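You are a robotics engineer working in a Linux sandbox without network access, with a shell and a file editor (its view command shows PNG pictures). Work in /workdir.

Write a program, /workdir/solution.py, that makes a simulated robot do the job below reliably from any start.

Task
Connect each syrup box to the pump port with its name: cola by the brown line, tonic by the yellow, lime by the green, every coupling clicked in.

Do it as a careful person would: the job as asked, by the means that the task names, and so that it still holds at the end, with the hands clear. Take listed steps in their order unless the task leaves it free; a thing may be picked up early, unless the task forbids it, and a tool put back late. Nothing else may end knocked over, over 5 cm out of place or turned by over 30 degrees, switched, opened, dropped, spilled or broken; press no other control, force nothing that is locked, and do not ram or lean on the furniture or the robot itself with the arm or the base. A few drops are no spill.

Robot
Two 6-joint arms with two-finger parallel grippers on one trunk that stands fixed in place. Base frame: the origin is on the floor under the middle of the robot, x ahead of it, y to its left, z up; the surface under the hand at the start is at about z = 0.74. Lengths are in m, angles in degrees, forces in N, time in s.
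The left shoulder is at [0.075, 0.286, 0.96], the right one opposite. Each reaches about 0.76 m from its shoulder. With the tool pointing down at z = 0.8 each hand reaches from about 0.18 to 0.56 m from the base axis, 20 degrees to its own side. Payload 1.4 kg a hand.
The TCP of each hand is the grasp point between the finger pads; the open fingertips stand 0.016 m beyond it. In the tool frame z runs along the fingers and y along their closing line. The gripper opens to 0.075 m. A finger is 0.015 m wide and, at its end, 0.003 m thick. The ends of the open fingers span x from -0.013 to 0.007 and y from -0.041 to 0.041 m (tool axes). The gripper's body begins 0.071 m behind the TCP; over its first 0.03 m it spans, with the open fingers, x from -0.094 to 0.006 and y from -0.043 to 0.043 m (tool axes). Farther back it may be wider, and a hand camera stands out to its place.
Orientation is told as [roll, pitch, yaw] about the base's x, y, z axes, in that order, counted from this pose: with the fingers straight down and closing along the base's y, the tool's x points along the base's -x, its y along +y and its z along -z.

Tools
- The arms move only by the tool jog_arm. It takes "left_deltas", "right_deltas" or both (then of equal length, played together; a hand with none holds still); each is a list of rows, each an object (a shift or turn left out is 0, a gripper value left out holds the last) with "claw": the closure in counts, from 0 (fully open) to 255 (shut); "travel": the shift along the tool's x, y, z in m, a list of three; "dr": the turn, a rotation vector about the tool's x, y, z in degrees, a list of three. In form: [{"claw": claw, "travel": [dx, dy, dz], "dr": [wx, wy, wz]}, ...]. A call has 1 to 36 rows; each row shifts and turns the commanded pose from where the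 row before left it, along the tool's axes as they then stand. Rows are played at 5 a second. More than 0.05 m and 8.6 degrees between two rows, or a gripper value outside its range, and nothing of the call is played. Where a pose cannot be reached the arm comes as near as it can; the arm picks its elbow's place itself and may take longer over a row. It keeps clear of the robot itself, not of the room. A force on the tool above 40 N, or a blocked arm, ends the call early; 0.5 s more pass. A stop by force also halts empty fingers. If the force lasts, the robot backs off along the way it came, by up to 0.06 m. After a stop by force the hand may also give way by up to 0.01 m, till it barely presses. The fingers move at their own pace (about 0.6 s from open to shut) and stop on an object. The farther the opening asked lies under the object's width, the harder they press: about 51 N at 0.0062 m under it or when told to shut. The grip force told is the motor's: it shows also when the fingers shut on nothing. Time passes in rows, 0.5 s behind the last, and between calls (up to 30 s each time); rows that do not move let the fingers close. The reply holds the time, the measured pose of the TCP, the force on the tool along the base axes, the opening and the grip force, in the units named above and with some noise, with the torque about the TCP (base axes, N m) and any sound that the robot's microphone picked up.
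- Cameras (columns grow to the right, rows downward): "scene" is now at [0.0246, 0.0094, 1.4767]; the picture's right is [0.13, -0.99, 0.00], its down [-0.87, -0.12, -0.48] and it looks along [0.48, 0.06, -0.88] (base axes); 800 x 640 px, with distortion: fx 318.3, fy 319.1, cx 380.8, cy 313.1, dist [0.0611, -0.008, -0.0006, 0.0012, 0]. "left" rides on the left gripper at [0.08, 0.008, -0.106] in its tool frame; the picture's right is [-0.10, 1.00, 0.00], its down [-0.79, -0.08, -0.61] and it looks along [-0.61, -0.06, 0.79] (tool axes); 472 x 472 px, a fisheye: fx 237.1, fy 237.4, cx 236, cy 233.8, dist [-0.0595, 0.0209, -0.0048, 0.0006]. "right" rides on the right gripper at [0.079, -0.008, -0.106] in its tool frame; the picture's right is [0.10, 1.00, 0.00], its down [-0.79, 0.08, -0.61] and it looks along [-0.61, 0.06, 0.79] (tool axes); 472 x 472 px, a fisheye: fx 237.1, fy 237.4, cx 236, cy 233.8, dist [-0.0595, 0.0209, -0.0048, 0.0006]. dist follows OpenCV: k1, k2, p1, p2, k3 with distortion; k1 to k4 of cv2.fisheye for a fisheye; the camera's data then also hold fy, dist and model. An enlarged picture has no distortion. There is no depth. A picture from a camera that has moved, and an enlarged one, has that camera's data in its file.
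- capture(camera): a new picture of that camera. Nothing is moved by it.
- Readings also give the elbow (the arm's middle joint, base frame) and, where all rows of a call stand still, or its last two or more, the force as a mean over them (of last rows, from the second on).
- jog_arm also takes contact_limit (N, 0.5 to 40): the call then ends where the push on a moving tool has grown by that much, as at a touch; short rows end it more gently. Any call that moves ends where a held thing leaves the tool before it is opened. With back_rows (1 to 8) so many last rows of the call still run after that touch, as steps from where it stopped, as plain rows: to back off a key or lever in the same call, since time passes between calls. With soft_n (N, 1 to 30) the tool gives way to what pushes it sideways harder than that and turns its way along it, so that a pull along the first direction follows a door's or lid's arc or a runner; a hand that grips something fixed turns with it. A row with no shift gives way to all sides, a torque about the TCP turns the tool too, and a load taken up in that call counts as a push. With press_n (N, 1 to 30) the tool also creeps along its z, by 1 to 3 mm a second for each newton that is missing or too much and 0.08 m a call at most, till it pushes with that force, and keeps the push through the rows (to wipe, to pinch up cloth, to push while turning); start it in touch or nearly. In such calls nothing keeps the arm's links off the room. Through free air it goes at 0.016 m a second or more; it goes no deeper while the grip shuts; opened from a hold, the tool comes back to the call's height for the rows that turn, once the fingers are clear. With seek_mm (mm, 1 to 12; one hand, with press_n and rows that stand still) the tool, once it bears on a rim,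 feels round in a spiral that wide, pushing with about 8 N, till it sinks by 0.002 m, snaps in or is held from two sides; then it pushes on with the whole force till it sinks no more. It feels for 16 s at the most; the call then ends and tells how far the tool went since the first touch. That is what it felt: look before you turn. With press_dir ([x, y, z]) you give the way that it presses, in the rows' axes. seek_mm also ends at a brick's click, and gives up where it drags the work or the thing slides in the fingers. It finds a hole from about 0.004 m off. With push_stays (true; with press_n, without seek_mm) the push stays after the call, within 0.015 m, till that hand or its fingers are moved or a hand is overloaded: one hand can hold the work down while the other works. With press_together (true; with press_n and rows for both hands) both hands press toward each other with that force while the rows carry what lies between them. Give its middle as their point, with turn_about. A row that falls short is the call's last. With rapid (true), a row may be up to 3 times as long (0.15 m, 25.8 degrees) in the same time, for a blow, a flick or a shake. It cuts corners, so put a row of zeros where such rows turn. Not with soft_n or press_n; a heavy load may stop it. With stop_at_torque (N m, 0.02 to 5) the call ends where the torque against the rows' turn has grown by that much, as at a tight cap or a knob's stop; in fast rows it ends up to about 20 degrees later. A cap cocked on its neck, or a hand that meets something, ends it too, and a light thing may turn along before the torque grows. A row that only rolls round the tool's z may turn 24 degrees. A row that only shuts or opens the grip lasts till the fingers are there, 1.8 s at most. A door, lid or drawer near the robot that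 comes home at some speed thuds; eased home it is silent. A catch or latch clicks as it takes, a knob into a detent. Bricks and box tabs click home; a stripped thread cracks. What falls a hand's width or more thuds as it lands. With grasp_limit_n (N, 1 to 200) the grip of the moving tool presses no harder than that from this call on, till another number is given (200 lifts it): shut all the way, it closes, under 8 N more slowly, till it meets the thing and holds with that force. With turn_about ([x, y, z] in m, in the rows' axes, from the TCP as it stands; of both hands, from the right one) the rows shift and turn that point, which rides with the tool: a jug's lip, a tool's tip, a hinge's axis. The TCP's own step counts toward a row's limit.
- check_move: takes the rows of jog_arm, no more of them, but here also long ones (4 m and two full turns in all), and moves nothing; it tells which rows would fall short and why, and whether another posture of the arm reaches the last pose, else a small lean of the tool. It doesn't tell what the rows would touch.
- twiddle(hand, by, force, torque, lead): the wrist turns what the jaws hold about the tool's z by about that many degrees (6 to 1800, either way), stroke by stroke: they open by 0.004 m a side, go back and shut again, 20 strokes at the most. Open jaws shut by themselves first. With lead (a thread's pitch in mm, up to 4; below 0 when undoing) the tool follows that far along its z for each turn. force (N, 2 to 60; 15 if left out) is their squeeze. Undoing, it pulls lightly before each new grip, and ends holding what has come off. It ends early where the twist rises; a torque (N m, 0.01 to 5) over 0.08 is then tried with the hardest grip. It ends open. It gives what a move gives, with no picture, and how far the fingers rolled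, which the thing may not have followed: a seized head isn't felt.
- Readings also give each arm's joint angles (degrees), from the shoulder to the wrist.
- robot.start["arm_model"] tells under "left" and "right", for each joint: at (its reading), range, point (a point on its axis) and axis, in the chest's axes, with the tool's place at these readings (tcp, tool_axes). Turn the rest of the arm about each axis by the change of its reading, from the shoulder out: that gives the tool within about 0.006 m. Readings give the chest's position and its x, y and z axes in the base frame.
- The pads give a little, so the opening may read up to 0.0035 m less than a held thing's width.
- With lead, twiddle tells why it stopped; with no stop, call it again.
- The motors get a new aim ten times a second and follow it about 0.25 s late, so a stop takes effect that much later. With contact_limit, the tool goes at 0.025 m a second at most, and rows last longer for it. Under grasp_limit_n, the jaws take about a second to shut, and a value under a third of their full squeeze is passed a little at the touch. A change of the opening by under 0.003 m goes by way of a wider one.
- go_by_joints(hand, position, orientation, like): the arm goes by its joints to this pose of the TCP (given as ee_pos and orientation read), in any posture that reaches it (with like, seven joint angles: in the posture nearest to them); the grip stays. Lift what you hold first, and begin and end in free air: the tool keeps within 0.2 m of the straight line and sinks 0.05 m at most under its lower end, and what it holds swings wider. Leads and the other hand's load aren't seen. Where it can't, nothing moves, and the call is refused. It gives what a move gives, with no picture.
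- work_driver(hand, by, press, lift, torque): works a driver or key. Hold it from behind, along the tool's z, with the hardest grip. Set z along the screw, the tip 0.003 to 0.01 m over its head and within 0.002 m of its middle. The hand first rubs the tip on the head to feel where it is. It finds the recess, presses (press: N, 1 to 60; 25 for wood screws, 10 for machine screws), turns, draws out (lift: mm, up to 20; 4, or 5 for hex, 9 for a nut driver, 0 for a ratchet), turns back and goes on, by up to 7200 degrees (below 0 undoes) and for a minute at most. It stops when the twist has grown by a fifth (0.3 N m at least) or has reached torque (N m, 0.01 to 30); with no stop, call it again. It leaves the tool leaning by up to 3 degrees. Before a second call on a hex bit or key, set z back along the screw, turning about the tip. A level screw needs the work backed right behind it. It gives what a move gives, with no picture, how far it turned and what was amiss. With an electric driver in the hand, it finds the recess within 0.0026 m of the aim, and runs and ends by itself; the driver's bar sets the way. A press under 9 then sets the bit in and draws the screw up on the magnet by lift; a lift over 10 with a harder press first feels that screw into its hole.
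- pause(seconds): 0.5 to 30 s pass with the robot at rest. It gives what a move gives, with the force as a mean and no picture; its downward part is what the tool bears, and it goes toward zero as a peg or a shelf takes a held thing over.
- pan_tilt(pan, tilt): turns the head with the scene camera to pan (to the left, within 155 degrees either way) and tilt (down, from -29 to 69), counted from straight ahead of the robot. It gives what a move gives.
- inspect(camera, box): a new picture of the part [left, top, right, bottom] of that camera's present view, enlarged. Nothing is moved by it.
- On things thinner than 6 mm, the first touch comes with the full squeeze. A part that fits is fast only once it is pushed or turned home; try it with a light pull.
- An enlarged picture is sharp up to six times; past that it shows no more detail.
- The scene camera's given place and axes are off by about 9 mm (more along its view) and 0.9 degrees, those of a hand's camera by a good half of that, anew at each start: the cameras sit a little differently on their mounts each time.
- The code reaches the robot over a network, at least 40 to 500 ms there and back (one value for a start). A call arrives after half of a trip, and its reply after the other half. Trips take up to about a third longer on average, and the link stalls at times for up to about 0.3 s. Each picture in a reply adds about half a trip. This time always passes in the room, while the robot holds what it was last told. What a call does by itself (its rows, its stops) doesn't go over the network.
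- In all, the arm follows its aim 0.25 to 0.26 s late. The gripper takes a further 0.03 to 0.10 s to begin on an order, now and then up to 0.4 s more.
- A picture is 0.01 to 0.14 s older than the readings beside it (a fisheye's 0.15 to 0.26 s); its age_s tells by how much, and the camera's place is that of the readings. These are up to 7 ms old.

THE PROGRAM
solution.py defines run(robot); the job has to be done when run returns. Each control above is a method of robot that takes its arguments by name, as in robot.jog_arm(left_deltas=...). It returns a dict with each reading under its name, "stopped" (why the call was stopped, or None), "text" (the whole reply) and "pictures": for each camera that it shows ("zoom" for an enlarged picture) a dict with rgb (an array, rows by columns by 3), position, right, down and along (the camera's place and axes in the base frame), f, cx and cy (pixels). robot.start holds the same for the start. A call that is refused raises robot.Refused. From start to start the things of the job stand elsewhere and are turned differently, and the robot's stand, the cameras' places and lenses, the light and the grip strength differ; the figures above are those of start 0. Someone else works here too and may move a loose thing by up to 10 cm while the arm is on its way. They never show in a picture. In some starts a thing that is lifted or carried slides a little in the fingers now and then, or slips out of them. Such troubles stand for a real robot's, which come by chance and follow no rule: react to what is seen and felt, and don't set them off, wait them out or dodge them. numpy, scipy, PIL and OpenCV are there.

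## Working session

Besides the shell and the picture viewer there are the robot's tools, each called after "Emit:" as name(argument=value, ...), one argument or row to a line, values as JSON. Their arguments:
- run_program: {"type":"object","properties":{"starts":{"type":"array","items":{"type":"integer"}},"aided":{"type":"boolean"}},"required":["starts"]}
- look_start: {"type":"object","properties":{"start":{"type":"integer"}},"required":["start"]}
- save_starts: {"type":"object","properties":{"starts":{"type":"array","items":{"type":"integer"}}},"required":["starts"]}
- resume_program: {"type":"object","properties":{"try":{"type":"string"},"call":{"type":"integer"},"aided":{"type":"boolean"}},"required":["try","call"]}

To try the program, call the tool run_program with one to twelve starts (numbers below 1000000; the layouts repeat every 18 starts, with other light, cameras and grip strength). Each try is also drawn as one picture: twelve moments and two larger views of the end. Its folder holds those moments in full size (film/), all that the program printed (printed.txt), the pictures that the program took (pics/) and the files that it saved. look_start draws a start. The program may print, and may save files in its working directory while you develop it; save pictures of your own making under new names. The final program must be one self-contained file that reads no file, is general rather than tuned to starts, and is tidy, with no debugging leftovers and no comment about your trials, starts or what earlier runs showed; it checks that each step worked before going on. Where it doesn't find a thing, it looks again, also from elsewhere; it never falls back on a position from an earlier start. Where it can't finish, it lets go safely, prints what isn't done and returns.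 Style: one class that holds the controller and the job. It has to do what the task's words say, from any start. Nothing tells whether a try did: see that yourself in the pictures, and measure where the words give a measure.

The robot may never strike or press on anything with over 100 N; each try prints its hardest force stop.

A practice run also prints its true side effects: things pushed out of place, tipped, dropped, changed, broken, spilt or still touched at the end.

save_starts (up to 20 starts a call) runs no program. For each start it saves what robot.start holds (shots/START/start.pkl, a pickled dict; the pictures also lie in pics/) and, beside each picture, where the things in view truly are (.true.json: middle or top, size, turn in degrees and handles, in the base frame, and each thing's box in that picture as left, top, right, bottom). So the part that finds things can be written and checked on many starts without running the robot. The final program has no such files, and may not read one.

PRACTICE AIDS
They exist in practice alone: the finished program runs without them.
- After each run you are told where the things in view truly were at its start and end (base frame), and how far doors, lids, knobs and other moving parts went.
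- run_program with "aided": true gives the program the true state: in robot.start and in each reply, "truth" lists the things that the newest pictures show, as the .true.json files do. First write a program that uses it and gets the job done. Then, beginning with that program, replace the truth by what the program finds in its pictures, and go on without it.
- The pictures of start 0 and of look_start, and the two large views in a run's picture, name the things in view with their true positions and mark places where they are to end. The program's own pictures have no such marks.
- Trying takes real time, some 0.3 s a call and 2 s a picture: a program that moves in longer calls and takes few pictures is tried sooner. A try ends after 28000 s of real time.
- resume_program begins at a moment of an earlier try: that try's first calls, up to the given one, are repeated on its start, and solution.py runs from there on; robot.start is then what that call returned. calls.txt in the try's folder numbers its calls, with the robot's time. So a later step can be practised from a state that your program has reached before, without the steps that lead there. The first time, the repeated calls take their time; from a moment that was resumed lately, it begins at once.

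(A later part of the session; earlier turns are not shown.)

```bash
cd /workdir && sed -n 268,324p src/d_job.py; cat src/c_scene.py
```

```text
        for window in windows:
            picture, camera = self.look_ahead(apply(inverse(self.tool()), coupling[:3, 3]), 50 + 600 * window)
            seen, score, found = find_lying_coupling(picture, colour, inverse(camera) @ coupling, window)
            fits.append((found * (score > 0.3), camera @ seen))
            if fits[-1][0] > 0.65:
                break
        found, seen = max(fits, key=lambda fit: fit[0])
        if found < 0.35:
            raise Setback("the coupling was not where it had been seen")
        return seen

    def pick(self, colour, coupling, grip):
        """Takes a coupling from the table, looking at it again and again on the way down."""
        self.failed_grips.append(grip)
        if self.arm.mount_error is None:
            self.calibrate()
        self.arm.lags = np.radians(FRICTION_LAGS)
        above = pose([-0.02 * (grip.room < 0.03), 0, 0.1]) @ coupling @ grip.tool
        self.reach(above, [tool_pose(self.READY[self.arm.hand]), pose([0, 0, 0.045]) @ above], grip.width, step=0.04)
        seen = self.locate(colour, coupling, [0.04])
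        self.arm.shift = np.clip((seen - coupling)[:3, 3], -0.02, 0.02)
        for height in (0.055, 0.022, 0, 0, 0):
            self.reach(pose([0, 0, height]) @ levelled(seen) @ grip.tool)
            seen = self.locate(colour, seen, [0.008, 0.022] if height else [0.008])
            miss = apply(inverse(levelled(seen)) @ self.tool(), FINGER_CORNER) - apply(grip.tool, FINGER_CORNER)
            if (np.abs(miss) < [0.0025, 0.004, 0.0018]).all() or not height and miss[2] > 0.013:
                break
        if (np.abs(miss) > [0.005, 0.01, 0.0055]).any():
            raise Setback("the fingers did not get round the coupling")
        self.lying, self.held, self.port = levelled(seen), grip.held @ pose(-miss * [1, 0, 1]), None
        self.play([], 0, rest=6)
        self.check_grip(HOSE_READINGS if grip.by_hose else BODY_READINGS)
        self.failed_grips.clear()

    def check_grip(self, widths=BODY_READINGS):
        if not widths[0] < self.width() < widths[1]:
            raise Setback("the fingers did not hold the coupling squarely")

    def lift(self):
        """The poses that raise the held coupling, first drawing it out from under whatever is over it."""
        coupling = self.tool() @ self.held
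        over = apply(pose(-self.arm.shift) @ coupling, list(itertools.product((0, 0.016, NOSE_TIP), (-0.009, 0.009), (0.02, 0.04))))
        ways = np.outer((0, 0.015, 0.025, 0.035), -coupling[:3, 0] * [1, 1, 0] - [0.5, 0, 0])
        back = next((way for way in ways if clearance(over + way, self.solids()) > 0.008), ways[-1])
        rise = self.CARRY_HEIGHT - coupling[2, 3]
        return [pose(back + [0, 0, height]) @ self.arm.aim for height in (min(rise, 0.008), rise)]

    def lay(self, coupling):
        """Puts the held coupling down at a pose."""
        tool = coupling @ inverse(self.held)
        via = self.lift() + [pose([0, 0, self.CARRY_HEIGHT - coupling[2, 3]]) @ tool]
        self.reach(pose([0, 0, 0.005]) @ tool, via, step=0.025, in_free_air=False)
        self.let_go()

    def let_go(self):
        self.held = None
        with contextlib.suppress(Setback):


# ---------------------------------------------------------------- the table, seen from above

def top_view(picture, frame, image, half_size, pitch):
    """The image as it would look from above in the plane z = 0 of a frame, x up, with the x and y of each pixel."""
    plane = inverse(camera_pose(picture)) @ frame @ pose(rotation=turn(pitch=90))
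    view, y, x = face_view(picture, plane, image, half_size[::-1], pitch)
    return view, x, y


def lettering(name, width, height):
    """The name in bold capitals, filling so many pixels."""
    canvas = np.zeros((90, 400), np.uint8)
    cv2.putText(canvas, name, (10, 75), cv2.FONT_HERSHEY_SIMPLEX, 2.6, 255, 13, cv2.LINE_AA)
    left, top, columns, rows = cv2.boundingRect(canvas)
    letters = cv2.resize(canvas[top:top + rows, left:left + columns], (width, height), interpolation=cv2.INTER_AREA)
    return cv2.GaussianBlur(np.pad(np.float32(letters), 2), (0, 0), 1.0)


def read_label(picture, hole, kind):
    """For each name, how well it fits the label over a hole, and the yaw at which it fits best."""
    pitch, body = 0.001, BODIES[kind]
    grey = np.float32(picture["rgb"]).mean(axis=2)
    words = {name: [lettering(name, width, height) for width, height in body.letters] for name in LINES}
    fits = {name: (0.0, 0.0) for name in LINES}
    for yaw in range(-24, 25, 3):
        label = pose(hole, turn(yaw=yaw)) @ pose([body.label, 0, body.top])
        view = cv2.GaussianBlur(top_view(picture, label, grey, (0.015, body.half_width - 0.003), pitch)[0], (0, 0), 1.0)
        for name in LINES:
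            fit = max(np.abs(cv2.matchTemplate(view, word, cv2.TM_CCOEFF_NORMED)).max() for word in words[name])
            fits[name] = max(fits[name], (fit, yaw))
    return fits


def find_ports(picture):
    """The free ports in a picture from above, as (fit, kind, name, pose)."""
    to_camera, plane = inverse(camera_pose(picture)), pose([0.52, 0.05, TABLE + HOLE_HEIGHT])
    scores, y, z = hole_scores(picture, to_camera @ plane, (0.55, 0.2))
    index = peaks(scores, 15, 0.45)
    pixels = project(picture, apply(to_camera @ plane, np.c_[0 * y[index], y[index], z[index]]))
    ports = []
    for hole in on_level(picture, pixels, plane[2, 3]):
        fits = [(fit, kind, name, yaw) for kind in BODIES for name, (fit, yaw) in read_label(picture, hole, kind).items()]
        fit, kind, name, yaw = max(fits)
        ports.append((fit, kind, name, pose(hole, turn(yaw=yaw))))
    return ports


def line_images(picture, solids):
    """For each colour, where the picture shows it outside the solids."""
    to_camera = inverse(camera_pose(picture))
    table = covered(picture, apply(to_camera, list(itertools.product((0.28, 0.46), (-0.24, 0.28), [TABLE]))))
    hidden = np.any([covered(picture, apply(to_camera @ frame, list(itertools.product(*zip(low, high)))))
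                     for frame, low, high in solids], axis=0)
    return {colour: np.clip(2.5 * tint - 0.4, 0, 1) * ~hidden for colour, tint in tints(picture["rgb"], 0.7, table).items()}


def values_at(picture, image, points):
    """The image's values where the picture shows points of the base frame."""
    return sample(image, [project(picture, apply(inverse(camera_pose(picture)), points))])[0]


def find_couplings(picture, image):
    """The couplings that lie on the table in the image of one colour, as (score, pose), the likeliest first."""
    pitch, middle = 0.0015, pose([0.42, 0.06, TABLE + BODY_WIDTH / 2])
    tint, x, y = top_view(picture, middle, image, (0.3, 0.62), pitch)
    tint = cv2.morphologyEx(tint, cv2.MORPH_CLOSE, np.ones((5, 5)))
    solid = cv2.blur(tint, (9, 9))
    solid[:32], solid[-32:], solid[:, :32], solid[:, -32:] = 0, 0, 0, 0
    rows, columns = np.nonzero((solid > 0.55) & (cv2.blur(tint, (31, 31)) < 0.6))
    if not len(rows):
        return []
    widened, yaws = cv2.dilate(tint, np.ones((3, 3))), np.arange(0, 360, 6)

    def share(image, yaw, along, across):
        points = np.array(list(itertools.product(along, across))) / 1000 @ turn(yaw=yaw)[:2, :2].T
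        down, right = np.rint(-points.T / pitch).astype(int)
        return image[rows[:, None] + down, columns[:, None] + right].mean(axis=1)

    def score(yaw):
        body, beside = share(tint, yaw, range(-14, 15, 4), (-7, -3, 0, 3, 7)), share(tint, yaw, range(-28, 25, 4), (-14, 14))
        nose, ferrule = share(tint, yaw, range(21, 42, 4), (-3, 0, 3)), share(tint, yaw, (-23, -20), (-4, 0, 4))
        hose = share(widened, yaw, range(-42, -29, 3), (-2, 2))
        return (body * (1 - beside)) ** 2 * (1 - 0.7 * nose) * (1 - 0.4 * ferrule) * (0.5 + 0.5 * hose)

    scores, best, turned = np.array([score(yaw) for yaw in yaws]), np.zeros_like(tint), np.zeros_like(tint)
    best[rows, columns], turned[rows, columns] = scores.max(axis=0), yaws[scores.argmax(axis=0)]
    best += 0.01 * cv2.GaussianBlur(tint, (0, 0), 6)
    return sorted(((best[at], pose(apply(middle, [x[at], y[at], 0]), turn(yaw=turned[at])))
                   for at in zip(*peaks(best, 21, 0.1))), key=lambda found: -found[0])


def lined_up(ports):
    """The poses of a row of ports, turned alike so that they face across the row."""
    places = np.array([port[:3, 3] for port in ports])
    yaw = -np.degrees(np.arctan(np.polyfit(places[:, 1], places[:, 0], 1)[0]))
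    return [pose(place, turn(yaw=yaw)) for place in places]


# ---------------------------------------------------------------- room for the hand

def port_solids(kind, port, plugged):
    """The body behind a port, its block and any coupling in it, each as (frame, lowest corner, highest corner)."""
    body, block = BODIES[kind], BLOCK_WIDTH / 2
    side = body.half_width + 0.004
    solids = [(port, (BLOCK_DEPTH, -side, -HOLE_HEIGHT), (BLOCK_DEPTH + BODY_DEPTH, side, body.top)),
              (port, (0, -block, -block), (BLOCK_DEPTH, block, block))]
    return solids + plugged * [(port, (-0.045, -0.012, -0.01), (0, 0.012, 0.01))]


def hand_points(width):
    """Points on the outside of the gripper and its camera, in the tool's frame."""
    fractions = np.linspace(0, 1, 6)[:, None, None, None]
    back, front, outer = np.transpose([finger_sections(width, side) for side in (1, -1)], (2, 1, 0, 3))
    cuts = np.concatenate([back, front, outer, front + outer - back, outer + (front - back) / 2], axis=1)
    fingers = (cuts[:-1] * fractions + cuts[1:] * (1 - fractions)).reshape(-1, 3)
    body = itertools.product(np.linspace(-0.094, 0.006, 6), (-0.043, 0, 0.043), (-0.071, -0.1))
    camera = itertools.product((0.065, 0.098), (-0.022, 0.022), (-0.09, -0.122))
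    return np.vstack([fingers, list(body), list(camera)])


def clearance(points, solids, slack=0.0):
    local = [(apply(inverse(frame), points), low, high) for frame, low, high in solids]
    return min((np.maximum(low - inside, inside - high).max(axis=1) - slack).min() for inside, low, high in local)


def room_for_hand(tool, width, solids):
    """How far the hand stays from the solids, allowing for a lean that its readings do not show."""
    points = hand_points(width)
    return clearance(apply(tool, points), solids, 0.002 + 0.06 * np.linalg.norm(points - FINGER_CORNER, axis=1))


def make_grip(tilt=30, roll=0, skew=0, play=0.008, height=-0.004, behind=0.0):
    """A way to take a lying coupling: the tool's pose in its frame, the opening, and how it lies in the shut hand.

    The hand leans back by tilt and sideways by roll and stands askew by skew; the closing fingers set the
    coupling straight. play is the room between it and each open finger, height that of the fingertips over its
    axis; above the axis they pass over a line that lies alongside. With behind, they take its hose so far back.
    """
    across, thickness = np.radians((skew + 90) % 180 - 90), HOSE_WIDTH if behind else BODY_WIDTH
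    width = thickness / np.cos(across) + 0.02 * abs(np.tan(across)) + 2 * play
    dip = (width / 2 + 0.002) * np.sin(np.radians(abs(roll)))
    square = tool_pose([-0.009 - (30 - max(tilt, 15)) * 0.00015, 0, max(height, dip - 0.0075)], tilt) @ pose(-FINGER_CORNER)
    beside = [(x, side * y, 0) for x in (-0.006, 0, 0.006) for side in (1, -1) for y in np.linspace(thickness + 0.006, width + 0.012, 5) / 2]
    return SimpleNamespace(tool=pose([-behind, 0, 0], turn(roll, 0, skew)) @ square, width=width, by_hose=behind > 0,
                           held=inverse(pose([-behind, 0, 0], turn(yaw=skew - np.degrees(across))) @ square),
                           swept=apply(pose([-behind, 0, 0], turn(yaw=skew)), beside), shyness=10 if height > 0 else 50,
                           cost=(30 - tilt) / 8 + abs(roll) / 5 + abs(np.degrees(across)) / 8 - 100 * play + 100 * behind + 5 * (height > 0),
                           plugs=tilt >= 15 and abs(skew) < 90 and not behind)


def levelled(coupling):
    """The coupling's pose, rolled about its axis no more than the hand's own lean can make it seem."""
    roll = np.degrees(np.arcsin(coupling[2, 1]))
    return coupling @ pose(rotation=turn(roll=np.clip(roll, -6, 6) - roll))


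def seated(port, grip):
    """The tool's pose when the coupling that it holds is home in a port."""
    return port @ pose([-BODY_LENGTH / 2, 0, 0]) @ inverse(grip.held)


def all_grips():
    rolls, skews = (0, 8, -8, 15, -15), [skew + flip for skew in range(-24, 25, 8) for flip in (0, 180)]
    styles = itertools.chain(itertools.product((30, 22, 15, 0), rolls, skews, (0.008, 0.004)),
                             itertools.product((30, 15), [0], skews, (0.008, 0.004), [0.0015]),
                             itertools.product((30, 15), rolls, (0, 16, -16), [0.009], [-0.0065], (0.035, 0.055)),
                             itertools.product((30, 15), [0], [0], [0.004], [-0.0065], (0.028, 0.035)))
    return [make_grip(*style) for style in styles]
```

```bash
cd /workdir && cat src/e_dev.py src/shove.py; cat tools/ed.py; cat tools/summ.py; ls runs | tail -30; df -h . | tail -1
```

```text
# ---- development logging
import pickle, time, traceback
np.set_printoptions(precision=3, suppress=True, linewidth=200)
LOG = open('log.txt', 'w'); REC = []; CUR = [None]
def log(*a): print(*a, file=LOG, flush=True)
def mm(v): return (np.asarray(v) * [1e3, 1e3, 1e3, 57.3, 57.3, 57.3][:len(v)]).round(1)
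def ang(f): return Rotation.from_matrix(f[:3, :3]).as_euler('xyz', degrees=True).round(1)
def packed(a):
    if isinstance(a, dict) and 'rgb' in a: return {**a, 'rgb': cv2.imencode('.png', a['rgb'])[1], 'packed': True}
    return a
def wrap_vision(name, show, keep=lambda a: a):
    f = globals()[name]
    def g(*a):
        t0 = time.process_time(); r = f(*a); m = CUR[0]
        REC.append(dict(fn=name, args=[packed(x) for x in keep(a)], out=r, t=m.reply['t'], key=getattr(m, 'key', None), tool=m.tool(), width=m.width(), held=m.held, hand=m.arm.hand))
        log(f'  #{len(REC)-1} {name}', show(a, r), '%.1fs' % (time.process_time() - t0)); return r
    globals()[name] = g
wrap_vision('find_fingers', lambda a, r: (mm(offset(a[1], r[0])), np.round(r[1:], 2)))
wrap_vision('find_lying_coupling', lambda a, r: (a[3], mm(offset(a[2], r[0])), np.round(r[1:], 2)))
wrap_vision('find_held_coupling', lambda a, r: (a[3], mm(offset(a[2], r[0])), np.round(r[1:], 2)))
wrap_vision('find_hole', lambda a, r: (a[3], mm(offset(a[1], r[0])[:3]), np.round(r[1:], 2)))
wrap_vision('find_station', lambda a, r: (mm(offset(a[4], r[0])), np.round(r[1:], 2)))
wrap_vision('find_ports', lambda a, r: [(k[0] + n[0], round(float(f), 2), p[:2, 3].round(3).tolist()) for f, k, n, p in r if f > .55])
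wrap_vision('find_couplings', lambda a, r: [(round(float(s), 2), p[:2, 3].round(3).tolist(), int(heading(p))) for s, p in r[:3]], lambda a: a[:1])
class Dev(LineFitter):
    def play(self, poses, width=None, step=0.04, rest=1):
        try: return super().play(poses, width, step, rest)
        finally:
            extra = [l for l in self.reply['text'].split('\n') if not l.startswith(('left_', 'right_', 't:', 'chest', 'head', 'stops so')) and 'joints allow' not in l]
            if extra: log('   !', self.reply['t'], extra)
            if width == 0: log('  grip', self.width(), self.reply[self.arm.hand + '_finger_force'])
    def reach(self, goal, *a, **k):
        q0 = self.joints(self.tool()); super().reach(goal, *a, **k); q = self.joints(self.tool())
        log('    reach err', mm((self.tool() - goal)[:3, 3]), 'miss', np.degrees(self.joints(goal) - q).round(1), 'lag', np.degrees(self.arm.lags.mean(0) - np.radians(FRICTION_LAGS).mean(0)).round(1), 't', self.reply['t'])
    def bear(self, forces, *a):
        try: super().bear(forces, *a)
        finally:
            c = inverse(self.port) @ self.tool() @ self.held
            log('    bear', round(float(max(forces, key=abs))), 'tip', mm(apply(c, [NOSE_TIP, 0, 0])), ang(c), 'F', np.round(self.reply[self.arm.hand + '_wrist_force']))
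    def see_hole(self, key, known):
        r = super().see_hole(key, known); log('    corner', mm(apply(inverse(self.held), FINGER_CORNER)), 'nose', mm(self.nose()), r); return r
    def choose_grip(self, coupling, port):
        t0 = time.process_time(); arm, g = super().choose_grip(coupling, port)
        log('  grip choice', arm.hand, 'rpy', ang(g.tool @ pose(rotation=FINGERS_DOWN)), 'w %.3f' % g.width, 'at', mm(apply(g.tool, FINGER_CORNER)), g.plugs, 'room %.0f' % (1e3 * g.room), 'clutter %.2f' % self.clutter(apply(coupling, g.swept), port[1]), 'margin %.0f' % self.margin(arm, coupling @ g.tool), '%.1fs' % (time.process_time() - t0)); return arm, g
    def attempt(self, key):
        if getattr(self, 'most', 99) <= getattr(self, 'count', 0): raise SystemExit
        self.key = key; log('==', key, 't', self.reply['t']); self.count = getattr(self, 'count', 0) + 1
        if self.count > 30: raise RuntimeError('too many attempts')
        try: super().attempt(key)
        except Setback as e: log('  SETBACK', e, 't', self.reply['t']); raise
        finally:
            if self.snapped: log('  SNAP')
    def fault(self, key, where):
        if (key, where) in self.faults:
            self.faults.remove((key, where)); log('  INJECT', where); self.play([], 0.035, rest=3); self.play([], 0, rest=5)
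    faults = []
    def make_fast(self, key):
        if (key, 'in') in self.faults:
            self.faults.remove((key, 'in')); log('  INJECT'); self.let_go(); raise Setback('injected')
        return super().make_fast(key)
    def find_port(self, key): super().find_port(key); self.fault(key, 'high')
    def line_up(self, key): super().line_up(key); self.fault(key, 'near')
    def lay(self, c): log('  lay', c[:3, 3], heading(c)); super().lay(c)
def run(robot):
    m = CUR[0] = globals().get('resumed', Dev)(robot)
    try: m.run()
    except SystemExit: pass
    except Exception: log(traceback.format_exc()); print(traceback.format_exc()[-600:])
    finally: pickle.dump(REC, open('rec.pkl', 'wb')); print('attempts', getattr(m, 'count', 0), 'plugged', len(m.plugged), 't', m.reply['t'])
class resumed(Dev):
    todo = None
    def shove(self, key):
        self.survey([key]); a = self.loose_end(key)
        others = [e for n in LINES if n != key[1] for e in self.loose_ends(n, 0.6) if np.linalg.norm((e - a)[:2, 3]) < 0.12 and abs(offset(a, e)[5]) < 0.8]
        if not others: return
        b = min(others, key=lambda e: np.linalg.norm((e - a)[:2, 3])); rel = apply(inverse(a), b[:3, 3]); side = np.sign(rel[1])
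        self.arm, _ = self.choose_grip(a, key); g = make_grip(30, 0, 0, -0.006); g.tool = pose([0, -side * 0.022, 0]) @ g.tool; g.room = 1
        if room_for_hand(a @ g.tool, 0.01, self.solids()) < 0.01 or self.margin(self.arm, a @ g.tool, 0.14) < 3: return
        log('  INJECT shove', mm(rel)); self.held = None
        with contextlib.suppress(Setback): self.pick(LINES[key[1]], a, g)
        if self.held is not None:
            goal = self.lying @ pose([np.clip(rel[0], -0.0, 0.0), rel[1] + side * 0.008, 0]) @ g.tool
            with contextlib.suppress(Setback):
                if room_for_hand(pose(-self.arm.shift) @ goal, 0.01, self.solids()) > 0.005: self.reach(goal, step=0.008, in_free_air=False)
        self.held = None; self.park(); self.failed_grips.clear()
    def connect(self, key, tries):
        if self.todo is None: self.todo = set(PORTS)
        if key in self.todo:
            self.todo.remove(key); self.key = key
            try: self.shove(key)
            except Setback as e: log('  shove failed', e); self.held = None; self.park()
        return super().connect(key, tries)
def sub(path, old, new, count=1):
    s=open(path).read(); assert old in s, ('missing', old[:80]); open(path,'w').write(s.replace(old,new) if count==0 else s.replace(old,new,count))
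def block(path, start, end, new):
    s=open(path).read(); i=s.index(start); j=s.index(end,i+len(start)) if end else len(s); open(path,'w').write(s[:i]+new+s[j:])
A,B,C,D,E=('/workdir/src/'+f for f in('a_geom.py','b_vis.py','c_scene.py','d_job.py','e_dev.py'))
import sys,re,glob
for r in sys.argv[1:]:
  for d in sorted(glob.glob(f'/workdir/runs/{r}'),key=lambda d:int(d.split('start')[-1].split('_')[0])):
    out=[];cur=None
    for n,l in enumerate(open(d+'/log.txt'),1):
        if l.startswith('order'): out.append(l.split()[1])
        if l.startswith('=='):
            m=re.match(r"== \('(\w)\w*', '(\w)",l); out.append(f'| {m[1]}{m[2]}@{n}')
        if 'grip choice' in l: out.append(l.split()[2][0].upper()+('' if 'True' in l else '(lay)'))
        if 'SETBACK' in l:
            s=l.split('SETBACK')[1]
            for k,v in (('out of reach','REACH'),('get round','ROUND'),('40 N','F40'),('blocked','BLOCK'),('coupling was not where','LOC'),('port was not','PORT'),('before the hole','HOLE'),('slid back','SLID'),('in the fingers','HELD'),('not to be seen','UNSEEN'),('squarely','SQUARE'),('click','NOCLICK'),('stuck','STUCK'),('left the','DROP')):
                if k in s: out.append(v);break
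            else: out.append(s.strip()[:40])
        if 'SNAP' in l: out.append('ok')
        if 'Traceback' in l: out.append('EXC')
    print(d.split('/')[-1],' '.join(out))
026_start230
026_start232
026_start233
026_start237
027_start216
027_start232
028_start218
028_start225
028_start227
029_start227
030_start216
030_start218
030_start221
030_start225
030_start227
030_start233
031_start216
031_start217
031_start219
031_start223
031_start227
031_start230
031_start232
031_start237
032_start218
032_start221
032_start225
032_start227
032_start232
032_start233
/dev/vda        252G  2.6G   79G   4% /
```

```bash
cd /workdir && sed -n 236,268p src/d_job.py; grep -h "grip choice" runs/0{25,26,30,31,32}_*/log.txt | grep False | head -60
```

```text
        path = [arm.aim, tool_pose(self.READY[arm.hand])] + [pose([-0.012, 0, height]) @ tool for height in (0.12, 0.06, 0)]
        return "short by" not in self.ask("check_move", **{arm.hand + "_deltas": rows_along(path)})["text"]

    def likeness(self, grip):
        """How much a grip is like those that failed."""
        steps = [offset(grip.tool, other.tool) for other in self.failed_grips]
        return sum(2 + max(0.0, 1 - np.linalg.norm(step[3:]) / 0.35) for step in steps if np.linalg.norm(step[:3]) < 0.022)

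    def effort(self, arm, coupling, key):
        """How ill an arm is suited to bring a coupling to a port."""
        stretch = sum(abs(place[1, 3] - self.READY[arm.hand][1]) for place in (coupling, self.ports[key]))
        strain = np.clip(32 - self.margin(arm, seated(self.ports[key], make_grip())), 0, 32)
        return 3.5 * stretch + strain / 4 + self.failed_plugs.count((key, arm.hand))

    def choose_grip(self, coupling, key):
        """The arm and grip to take a coupling with; its plugs tells whether it will do for the port."""
        efforts, solids, choices = [(self.effort(arm, coupling, key), arm) for arm in self.arms.values()], self.solids(), []
        for grip in all_grips():
            grip.room = room_for_hand(coupling @ grip.tool, grip.width, solids)
            if grip.room > -0.003 and not self.strays(coupling @ grip.tool):
                cost = grip.cost + 20 * (not grip.plugs) + grip.shyness * self.clutter(apply(coupling, grip.swept), key[1])
                cost += 200 * max(0.008 - grip.room, 0) + 40 * (grip.room < 0.002) + 4 * self.likeness(grip)
                choices += [(cost + effort, arm, grip) for effort, arm in efforts]
        for _, arm, grip in sorted(choices, key=lambda choice: choice[0]):
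            tool, home = coupling @ grip.tool, seated(self.ports[key], grip)
            if self.margin(arm, tool, 0.145) > 6 and (not grip.plugs or self.margin(arm, home, 0.03) > 12) and self.passable(arm, tool):
                return arm, grip
        raise Setback("the coupling lay out of reach")

    def locate(self, colour, coupling, windows):
        """Sees from the hand where exactly a coupling lies, searching the next of the windows while that is unsure."""
        fits = []
        for window in windows:
  grip choice left rpy [  0. -30.   0.] w 0.026 at [-64.    0.   -6.5] False room 12 clutter 0.01 margin 56 1.0s
  grip choice left rpy [  0. -30.   0.] w 0.026 at [-64.    0.   -6.5] False room 7 clutter 0.00 margin 49 1.3s
  grip choice left rpy [  0. -30.   0.] w 0.026 at [-64.    0.   -6.5] False room 13 clutter 0.00 margin 48 1.5s
  grip choice left rpy [  0. -30.   0.] w 0.026 at [-44.    0.   -6.5] False room 6 clutter 0.00 margin 62 0.9s
  grip choice left rpy [  0. -30.   0.] w 0.026 at [-64.    0.   -6.5] False room 12 clutter 0.00 margin 53 1.0s
  grip choice left rpy [  0. -30.   0.] w 0.026 at [-64.    0.   -6.5] False room 10 clutter 0.00 margin 47 1.0s
  grip choice right rpy [  0. -30.   0.] w 0.026 at [-44.    0.   -6.5] False room 12 clutter 0.04 margin 51 1.0s
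  grip choice left rpy [  0. -30.   0.] w 0.026 at [-44.    0.   -6.5] False room 11 clutter 0.00 margin 50 0.9s
  grip choice right rpy [ -17.2  -28.9 -171.5] w 0.026 at [ 9.   0.9 -3.5] False room 2 clutter 0.01 margin 7 1.7s
  grip choice right rpy [ -17.2  -28.9 -171.5] w 0.026 at [ 9.   0.9 -3.5] False room 2 clutter 0.02 margin 7 1.6s
  grip choice right rpy [ -17.2  -28.9 -171.5] w 0.026 at [ 9.   0.9 -3.5] False room 2 clutter 0.01 margin 7 1.1s
  grip choice left rpy [  0. -30.   0.] w 0.016 at [-37.    0.   -6.5] False room 6 clutter 0.00 margin 35 1.3s
  grip choice left rpy [  0. -30.   0.] w 0.016 at [-37.    0.   -6.5] False room 6 clutter 0.00 margin 35 1.1s
  grip choice left rpy [  0. -30.   0.] w 0.026 at [-64.    0.   -6.5] False room 10 clutter 0.00 margin 57 1.7s
  grip choice left rpy [  0. -30.   0.] w 0.026 at [-64.    0.   -6.5] False room 10 clutter 0.00 margin 57 1.5s
  grip choice left rpy [  0. -30.   0.] w 0.026 at [-64.    0.   -6.5] False room 9 clutter 0.00 margin 47 1.7s
  grip choice left rpy [  0. -30.   0.] w 0.026 at [-64.    0.   -6.5] False room 9 clutter 0.00 margin 47 1.6s
  grip choice left rpy [  0. -30.   0.] w 0.026 at [-44.    0.   -6.5] False room 8 clutter 0.00 margin 51 1.5s
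  grip choice left rpy [  0. -30.   0.] w 0.026 at [-44.    0.   -6.5] False room 8 clutter 0.00 margin 51 1.7s
  grip choice left rpy [  0. -30.   0.] w 0.016 at [-37.    0.   -6.5] False room 11 clutter 0.00 margin 64 1.6s
  grip choice left rpy [  0. -30.   0.] w 0.016 at [-37.    0.   -6.5] False room 6 clutter 0.00 margin 61 1.6s
  grip choice left rpy [  0. -30.   0.] w 0.016 at [-37.    0.   -6.5] False room 6 clutter 0.00 margin 61 1.7s
  grip choice right rpy [  9.2 -29.7  -4.6] w 0.026 at [-64.    0.8  -5.4] False room 7 clutter 0.00 margin 28 1.4s
  grip choice right rpy [  0. -30.   0.] w 0.026 at [-64.    0.   -6.5] False room 34 clutter 0.03 margin 18 2.9s
  grip choice left rpy [  0. -30.   0.] w 0.016 at [-44.    0.   -6.5] False room 3 clutter 0.00 margin 50 1.8s
  grip choice left rpy [  0. -30.   0.] w 0.016 at [-44.    0.   -6.5] False room 3 clutter 0.01 margin 50 1.9s
  grip choice left rpy [ 17.2 -28.9  -8.5] w 0.026 at [-64.    0.9  -3.5] False room 4 clutter 0.05 margin 44 2.7s
  grip choice right rpy [-15.5 -14.5 168. ] w 0.032 at [11.  -2.4 -2.7] False room 3 clutter 0.08 margin 55 3.5s
  grip choice right rpy [ 15.5 -14.5  12. ] w 0.032 at [-46.   -2.4  -2.7] False room 5 clutter 0.03 margin 21 5.1s
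  grip choice right rpy [ -15.5  -14.5 -176. ] w 0.034 at [11.2  0.7 -2.5] False room 9 clutter 0.05 margin 45 6.8s
  grip choice left rpy [  0. -30.   0.] w 0.016 at [-37.    0.   -6.5] False room 13 clutter 0.00 margin 68 2.0s
  grip choice left rpy [  0. -30.   0.] w 0.026 at [-44.    0.   -6.5] False room 8 clutter 0.02 margin 60 2.4s
  grip choice left rpy [  0. -30.   0.] w 0.026 at [-44.    0.   -6.5] False room 12 clutter 0.00 margin 40 1.4s
  grip choice right rpy [  0. -30.   0.] w 0.026 at [-64.    0.   -6.5] False room 7 clutter 0.04 margin 46 1.3s
  grip choice right rpy [  0. -30.  16.] w 0.032 at [-63.7  -2.5  -6.5] False room 9 clutter 0.16 margin 40 1.1s
  grip choice left rpy [ -9.2 -29.7   4.6] w 0.026 at [-64.   -0.8  -5.4] False room 4 clutter 0.00 margin 36 1.7s
  grip choice left rpy [  0. -30.   0.] w 0.026 at [-44.    0.   -6.5] False room 8 clutter 0.00 margin 54 1.0s
  grip choice left rpy [  0. -30.   0.] w 0.026 at [-44.    0.   -6.5] False room 11 clutter 0.00 margin 61 1.4s
  grip choice left rpy [ -9.2 -29.7   4.6] w 0.026 at [-64.   -0.8  -5.4] False room 9 clutter 0.00 margin 41 1.1s
  grip choice right rpy [  0. -30.  16.] w 0.032 at [-63.7  -2.5  -6.5] False room 4 clutter 0.16 margin 58 1.4s
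  grip choice right rpy [  9.2 -29.7  -4.6] w 0.026 at [-64.    0.8  -5.4] False room 4 clutter 0.21 margin 56 1.5s
  grip choice left rpy [  0. -30.   0.] w 0.016 at [-37.    0.   -6.5] False room 8 clutter 0.00 margin 55 1.9s
  grip choice left rpy [  0. -30.   0.] w 0.026 at [-64.    0.   -6.5] False room 14 clutter 0.02 margin 70 1.1s
  grip choice left rpy [  0. -30.   0.] w 0.026 at [-44.    0.   -6.5] False room 9 clutter 0.01 margin 68 1.3s
  grip choice left rpy [ -9.2 -29.7   4.6] w 0.026 at [-44.   -0.8  -5.4] False room 2 clutter 0.00 margin 51 1.2s
  grip choice right rpy [ 17.2 -28.9  -8.5] w 0.026 at [-44.    0.9  -3.5] False room 3 clutter 0.00 margin 53 1.6s
```

```bash
cd /workdir && cat src/a_geom.py; python3 tools/summ.py '032_*' '031_*'
```

```text
"""Connects the three syrup boxes to the pump ports of the same name."""
import contextlib
import itertools
from types import SimpleNamespace

import cv2
import numpy as np
from scipy import ndimage
from scipy.spatial.transform import Rotation

HANDS = ("left", "right")
LINES = {"LIME": "green", "COLA": "brown", "TONIC": "yellow"}
TABLE = 0.74
# The logarithms of red over green and of green over blue that wood usually has.
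WOOD_HUES = (0.16, 0.29)

# The coupling, in its own frame: x toward the nose, z up, origin in the middle of the eight-sided body.
BODY_LENGTH, BODY_WIDTH, NOSE_LENGTH = 0.032, 0.018, 0.014
REAR_BEVEL, FRONT_BEVEL = 0.002, 0.001
NOSE_TIP = BODY_LENGTH / 2 + NOSE_LENGTH
HOSE_WIDTH = 0.008
# Between what the gripper's opening reads when it holds the body by two flat sides, and when it holds the hose.
BODY_READINGS, HOSE_READINGS = (0.0145, 0.0185), (0.002, 0.013)
# A port, in its own frame: x into the hole, z up, origin in the hole's mouth.
HOLE_HEIGHT, HOLE_RADIUS, BLOCK_WIDTH, BLOCK_DEPTH = 0.042, 0.005, 0.026, 0.022
BODY_DEPTH = 0.14
# What stands behind a port: its half width and top, the spacing of its kind, how far back the name lies on it,
# the name's sizes in mm, and the height and half length of the level edges on its front.
BODIES = {"box": SimpleNamespace(half_width=0.0475, top=0.050, spacing=0.105, label=0.056,
                                 letters=((62, 19), (72, 19), (77, 19)),
                                 level_edges=((-0.0415, 0.0475), (0.0205, 0.0475), (0.048, 0.0475))),
          "pump": SimpleNamespace(half_width=0.042, top=0.038, spacing=0.079, label=0.045,
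                                  letters=((55, 14), (55, 17)),
                                  level_edges=((-0.040, 0.040), (0.0185, 0.026), (0.033, 0.026)))}
PORTS = tuple(itertools.product(BODIES, LINES))

FINGER_CORNER, WRIST = np.array([0.007, 0.0, 0.016]), np.array([-0.04, 0.0, -0.22])
# Cuts across a finger, in the tool's frame: z, the x of its front edge, its thickness.
FINGER_CUTS = ((0.016, -0.004, 0.0023), (-0.014, -0.036, 0.0068), (-0.05, -0.06, 0.024), (-0.065, -0.06, 0.024))
JOINTS = [0, 1, 3, 4, 5, 6]
STIFFNESS = np.array([80.0, 80.0, 80.0, 10.0, 10.0, 10.0])
FRICTION_LAGS = ((-0.4, -1.25, -0.95, -0.8, -0.65, -0.63), (0.3, 1.05, 0.6, 0.8, 0.75, 0.63))
ELBOW, LEAST_BEND = 2, np.radians(32)
FULL_OPENING = 0.075
FINGERS_DOWN = np.diag([-1.0, 1.0, -1.0])


# ---------------------------------------------------------------- poses and kinematics

def pose(position=(0, 0, 0), rotation=np.eye(3)):
    result = np.eye(4)
    result[:3, :3], result[:3, 3] = rotation, position
    return result


def turn(roll=0.0, pitch=0.0, yaw=0.0):
    return Rotation.from_euler("xyz", [roll, pitch, yaw], degrees=True).as_matrix()


def rodrigues(vector):
    return cv2.Rodrigues(np.asarray(vector, float))[0]


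def rotvec(rotation):
    return Rotation.from_matrix(rotation).as_rotvec()


def inverse(frame):
    return pose(-frame[:3, :3].T @ frame[:3, 3], frame[:3, :3].T)


def apply(frame, points):
    return np.asarray(points, float) @ frame[:3, :3].T + frame[:3, 3]


def nudged(frame, step):
    """The frame shifted by step[:3] and turned by step[3:], both in its own axes."""
    return frame @ pose(step[:3], rodrigues(step[3:]))


def offset(frame, other):
    """The step that takes frame to other."""
    between = inverse(frame) @ other
    return np.r_[between[:3, 3], rotvec(between[:3, :3])]


def heading(frame):
    return np.degrees(np.arctan2(frame[1, 0], frame[0, 0]))


def tool_pose(position, tilt=0.0, yaw=0.0):
    """Fingers down, then leant forward by tilt, then turned by yaw."""
    return pose(position, turn(0, -tilt, yaw) @ FINGERS_DOWN)


def rows_along(path):
    """The rows of a jog that lead from the first pose of a path through the others."""
    steps = [offset(start, goal) for start, goal in itertools.pairwise(path)]
    return [{"travel": step[:3].tolist(), "dr": np.degrees(step[3:]).tolist()} for step in steps]


def arm_chain(start, hand):
    model = start["arm_model"][hand]
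    chest = pose(start["chest position"], np.transpose(start["chest axes"]))
    axes = np.array(model["axis"])[JOINTS] @ chest[:3, :3].T
    tool = Rotation.from_matrix(chest[:3, :3] @ np.transpose(model["tool_axes"])).as_matrix()
    return SimpleNamespace(rest=np.radians(model["at"])[JOINTS], limits=np.radians(model["range"])[JOINTS],
                           points=apply(chest, model["point"])[JOINTS], tool=pose(apply(chest, model["tcp"]), tool),
                           axes=axes / np.linalg.norm(axes, axis=1, keepdims=True))


def forward(chain, joints):
    """The tool's pose and Jacobian."""
    frame, axes, points = np.eye(4), [], []
    for axis, point, angle in zip(chain.axes, chain.points, joints - chain.rest):
        axes.append(frame[:3, :3] @ axis)
        points.append(apply(frame, point))
        rotation = rodrigues(axis * angle)
        frame = frame @ pose(point - rotation @ point, rotation)
    frame = frame @ chain.tool
    return frame, np.hstack([np.cross(axes, frame[:3, 3] - np.array(points)), axes]).T


def solve_joints(chain, goal, joints):
    """The joint angles near the given ones that put the tool at goal, or None."""
    weights = np.array([1, 1, 1, 0.2, 0.2, 0.2])
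    for _ in range(60):
        frame, jacobian = forward(chain, joints)
        error = weights * np.r_[goal[:3, 3] - frame[:3, 3], rotvec(goal[:3, :3] @ frame[:3, :3].T)]
        if np.abs(error).max() < 1e-5:
            return joints
        jacobian = jacobian * weights[:, None]
        step = np.linalg.solve(jacobian.T @ jacobian + 1e-5 * np.eye(6), jacobian.T @ error)
        joints = joints + step * min(1.0, 0.4 / np.abs(step).max())
    return None


# ---------------------------------------------------------------- cameras

def camera_pose(picture):
    axes = np.transpose([picture["right"], picture["down"], picture["along"]])
    return pose(picture["position"], Rotation.from_matrix(axes).as_matrix())


def project(picture, points):
    """Pixels of points given in the camera's frame."""
    points = np.reshape(points, (-1, 3))
    focal = np.array([picture["f"], picture.get("fy", picture["f"])])
    k = picture.get("dist")
    if picture.get("model") == "fisheye":
        radius = np.maximum(np.hypot(points[:, 0], points[:, 1]), 1e-9)
        angle = np.arctan2(radius, points[:, 2])
        plane = points[:, :2] * (angle * np.polyval([*k[::-1], 1], angle ** 2) / radius)[:, None]
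    else:
        plane = points[:, :2] / np.maximum(points[:, 2:], 1e-3)
        if k is not None:
            x, y = np.clip(plane, -2, 2).T
            square = x * x + y * y
            radial = np.polyval([k[4], k[1], k[0], 1], square)
            plane = np.c_[x * radial + 2 * k[2] * x * y + k[3] * (square + 2 * x * x),
                          y * radial + 2 * k[3] * x * y + k[2] * (square + 2 * y * y)]
    return plane * focal + [picture["cx"], picture["cy"]]


def rays(picture, pixels):
    """Lines of sight, in the camera's frame, through pixels of an enlarged picture."""
    plane = (np.reshape(pixels, (-1, 2)) - [picture["cx"], picture["cy"]]) / picture["f"]
    return np.c_[plane, np.ones(len(plane))]


def on_level(picture, pixels, height):
    """Where the lines of sight through pixels of an enlarged picture meet a level plane."""
    camera = camera_pose(picture)
    lines = rays(picture, pixels) @ camera[:3, :3].T
    return camera[:3, 3] + lines * (height - camera[2, 3]) / lines[:, 2:]

032_start218 | pC@3 R ok | pL@41 R SQUARE | pL@62 R ok | bL@99 L stopped in row 4 (left hand): the force  | bL@113 L ROUND | bL@127 L(lay) | bL@143 L SQUARE | bL@163 UNSEEN | bL@171 UNSEEN | bL@179 UNSEEN | bT@187 L SQUARE | bT@208 L ok | pT@245 R SQUARE | pT@266 R F40 | pT@286 R(lay) ROUND | pT@304 R(lay) F40 | pT@325 R ok | bC@369 L SQUARE | bC@390 L(lay) | bC@406 L ok | bL@445 L ok
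032_start221 | pC@3 R ok | pL@41 R SQUARE | pL@61 R ok | bL@106 L SQUARE | bL@127 L(lay) | bL@143 L ok | bT@193 L SQUARE | bT@214 L ok | pT@251 R SQUARE | pT@272 R LOC | pT@288 R ok | bC@337 L SQUARE | bC@362 L ok
032_start225 | pC@3 L ok | pL@46 R SQUARE | pL@71 L(lay) | pL@91 L ok | bL@132 L HELD | bL@158 L ok | bT@199 L SQUARE | bT@224 L ok | pT@269 R SQUARE | pT@290 L ok | bC@329 L ROUND | bC@347 L SQUARE | bC@368 L ok
032_start227 | pC@3 R ok | pL@41 R SQUARE | pL@62 R ok | bL@99 L(lay) | bL@116 L SQUARE | bL@140 UNSEEN | bL@148 UNSEEN | bL@156 UNSEEN | bL@164 UNSEEN | bL@172 UNSEEN | bT@180 L SQUARE | bT@201 L ok | pT@242 R SQUARE | pT@263 R(lay) stopped in row 7 (right hand): the force | pT@277 R(lay) | pT@298 R ok | bC@335 L SQUARE | bC@360 L ok | pL@400 R ok | bL@441 L(lay) | bL@459 L ok
032_start232 | pC@3 L ok | pL@41 L SQUARE | pL@63 L ok | bL@105 L SQUARE | bL@125 L(lay) | bL@141 L(lay) | bL@157 L ok | bT@198 L SQUARE | bT@219 L ok | pT@258 R SQUARE | pT@282 L REACH | pT@315 R HELD | pT@341 L ok | bC@387 L SQUARE | bC@410 L ok
032_start233 | pC@3 R ok | pL@41 R SQUARE | pL@61 R ok | bL@101 L(lay) | bL@122 L SQUARE | bL@142 L F40 | bL@162 L ok | bT@207 L SQUARE | bT@228 L ok | pT@265 R SQUARE | pT@286 R F40 | pT@299 R F40 | pT@319 R(lay) | pT@339 R ok | bC@380 L SQUARE | bC@403 L ok
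031_start216 R | pC@21 R ok | pL@67 R ok L | bL@117 L SQUARE | bL@146 L ROUND | bL@160 L(lay) | bL@176 L ok | bT@218 L SQUARE | bT@239 L ok | pT@281 R SQUARE | pT@302 R ROUND | pT@316 R ok | bC@358 L ok
031_start217 L | pC@9 L ok R | pL@56 R ok L(lay) | bL@100 L(lay) | bL@118 L SQUARE | bL@146 L ok L | bT@200 L SQUARE | bT@221 L ok | pT@263 R SQUARE | pT@284 R ok | bC@326 L ok
031_start219 R | pC@21 R ROUND | pC@39 R ok | pL@83 R(lay) | pL@103 R ok L | bL@149 L SQUARE | bL@180 L ok | bT@224 L SQUARE | bT@245 L ok | pT@291 R SQUARE | pT@316 R ok | bC@361 L ok
031_start223 R | pC@9 R ok | pL@52 R ok L | bL@99 L SQUARE | bL@133 L ok L | bT@195 L SQUARE | bT@216 L ok | pT@258 R SQUARE | pT@279 R ok | bC@321 L ok
031_start227 R | pC@21 R ROUND | pC@39 R SQUARE | pC@58 R SQUARE | pC@77 R SQUARE | pC@96 R(lay) | pC@112 R ok | pL@154 R ok L(lay) | bL@197 L(lay) | bL@218 L SQUARE | bL@248 L ok L | bT@307 L F40 | bT@323 L SQUARE | bT@344 L ok | pT@386 R SQUARE | pT@407 R F40 | pT@420 R F40 | pT@433 R ok | bC@475 L ok
031_start230 R | pC@9 R ok | pL@55 R ok L | bL@101 L ROUND | bL@116 L ROUND | bL@130 L SQUARE | bL@158 L ok L | bT@214 L SQUARE | bT@235 L ok | pT@277 R SQUARE | pT@298 R ok | bC@353 L ok
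031_start232 L | pC@23 L ok | pL@70 L(lay) ROUND | pL@84 R(lay) ROUND | pL@99 R(lay) ROUND | pL@113 R(lay) ROUND | pL@127 L ok L | bL@174 L SQUARE | bL@202 L(lay) | bL@222 L ok | bT@264 L SQUARE | bT@289 L ok | pT@331 R SQUARE | pT@356 R REACH | pT@364 R LOC | pT@383 R ROUND | pT@401 L(lay) | pT@421 R REACH | pT@429 R ok | bC@477 L ok
031_start237 R | pC@21 R ok | pL@67 R ok L | bL@122 L SQUARE | bL@151 L ok L | bT@207 L SQUARE | bT@228 L ok | pT@270 R SQUARE | pT@290 R ok | bC@339 L ok
```

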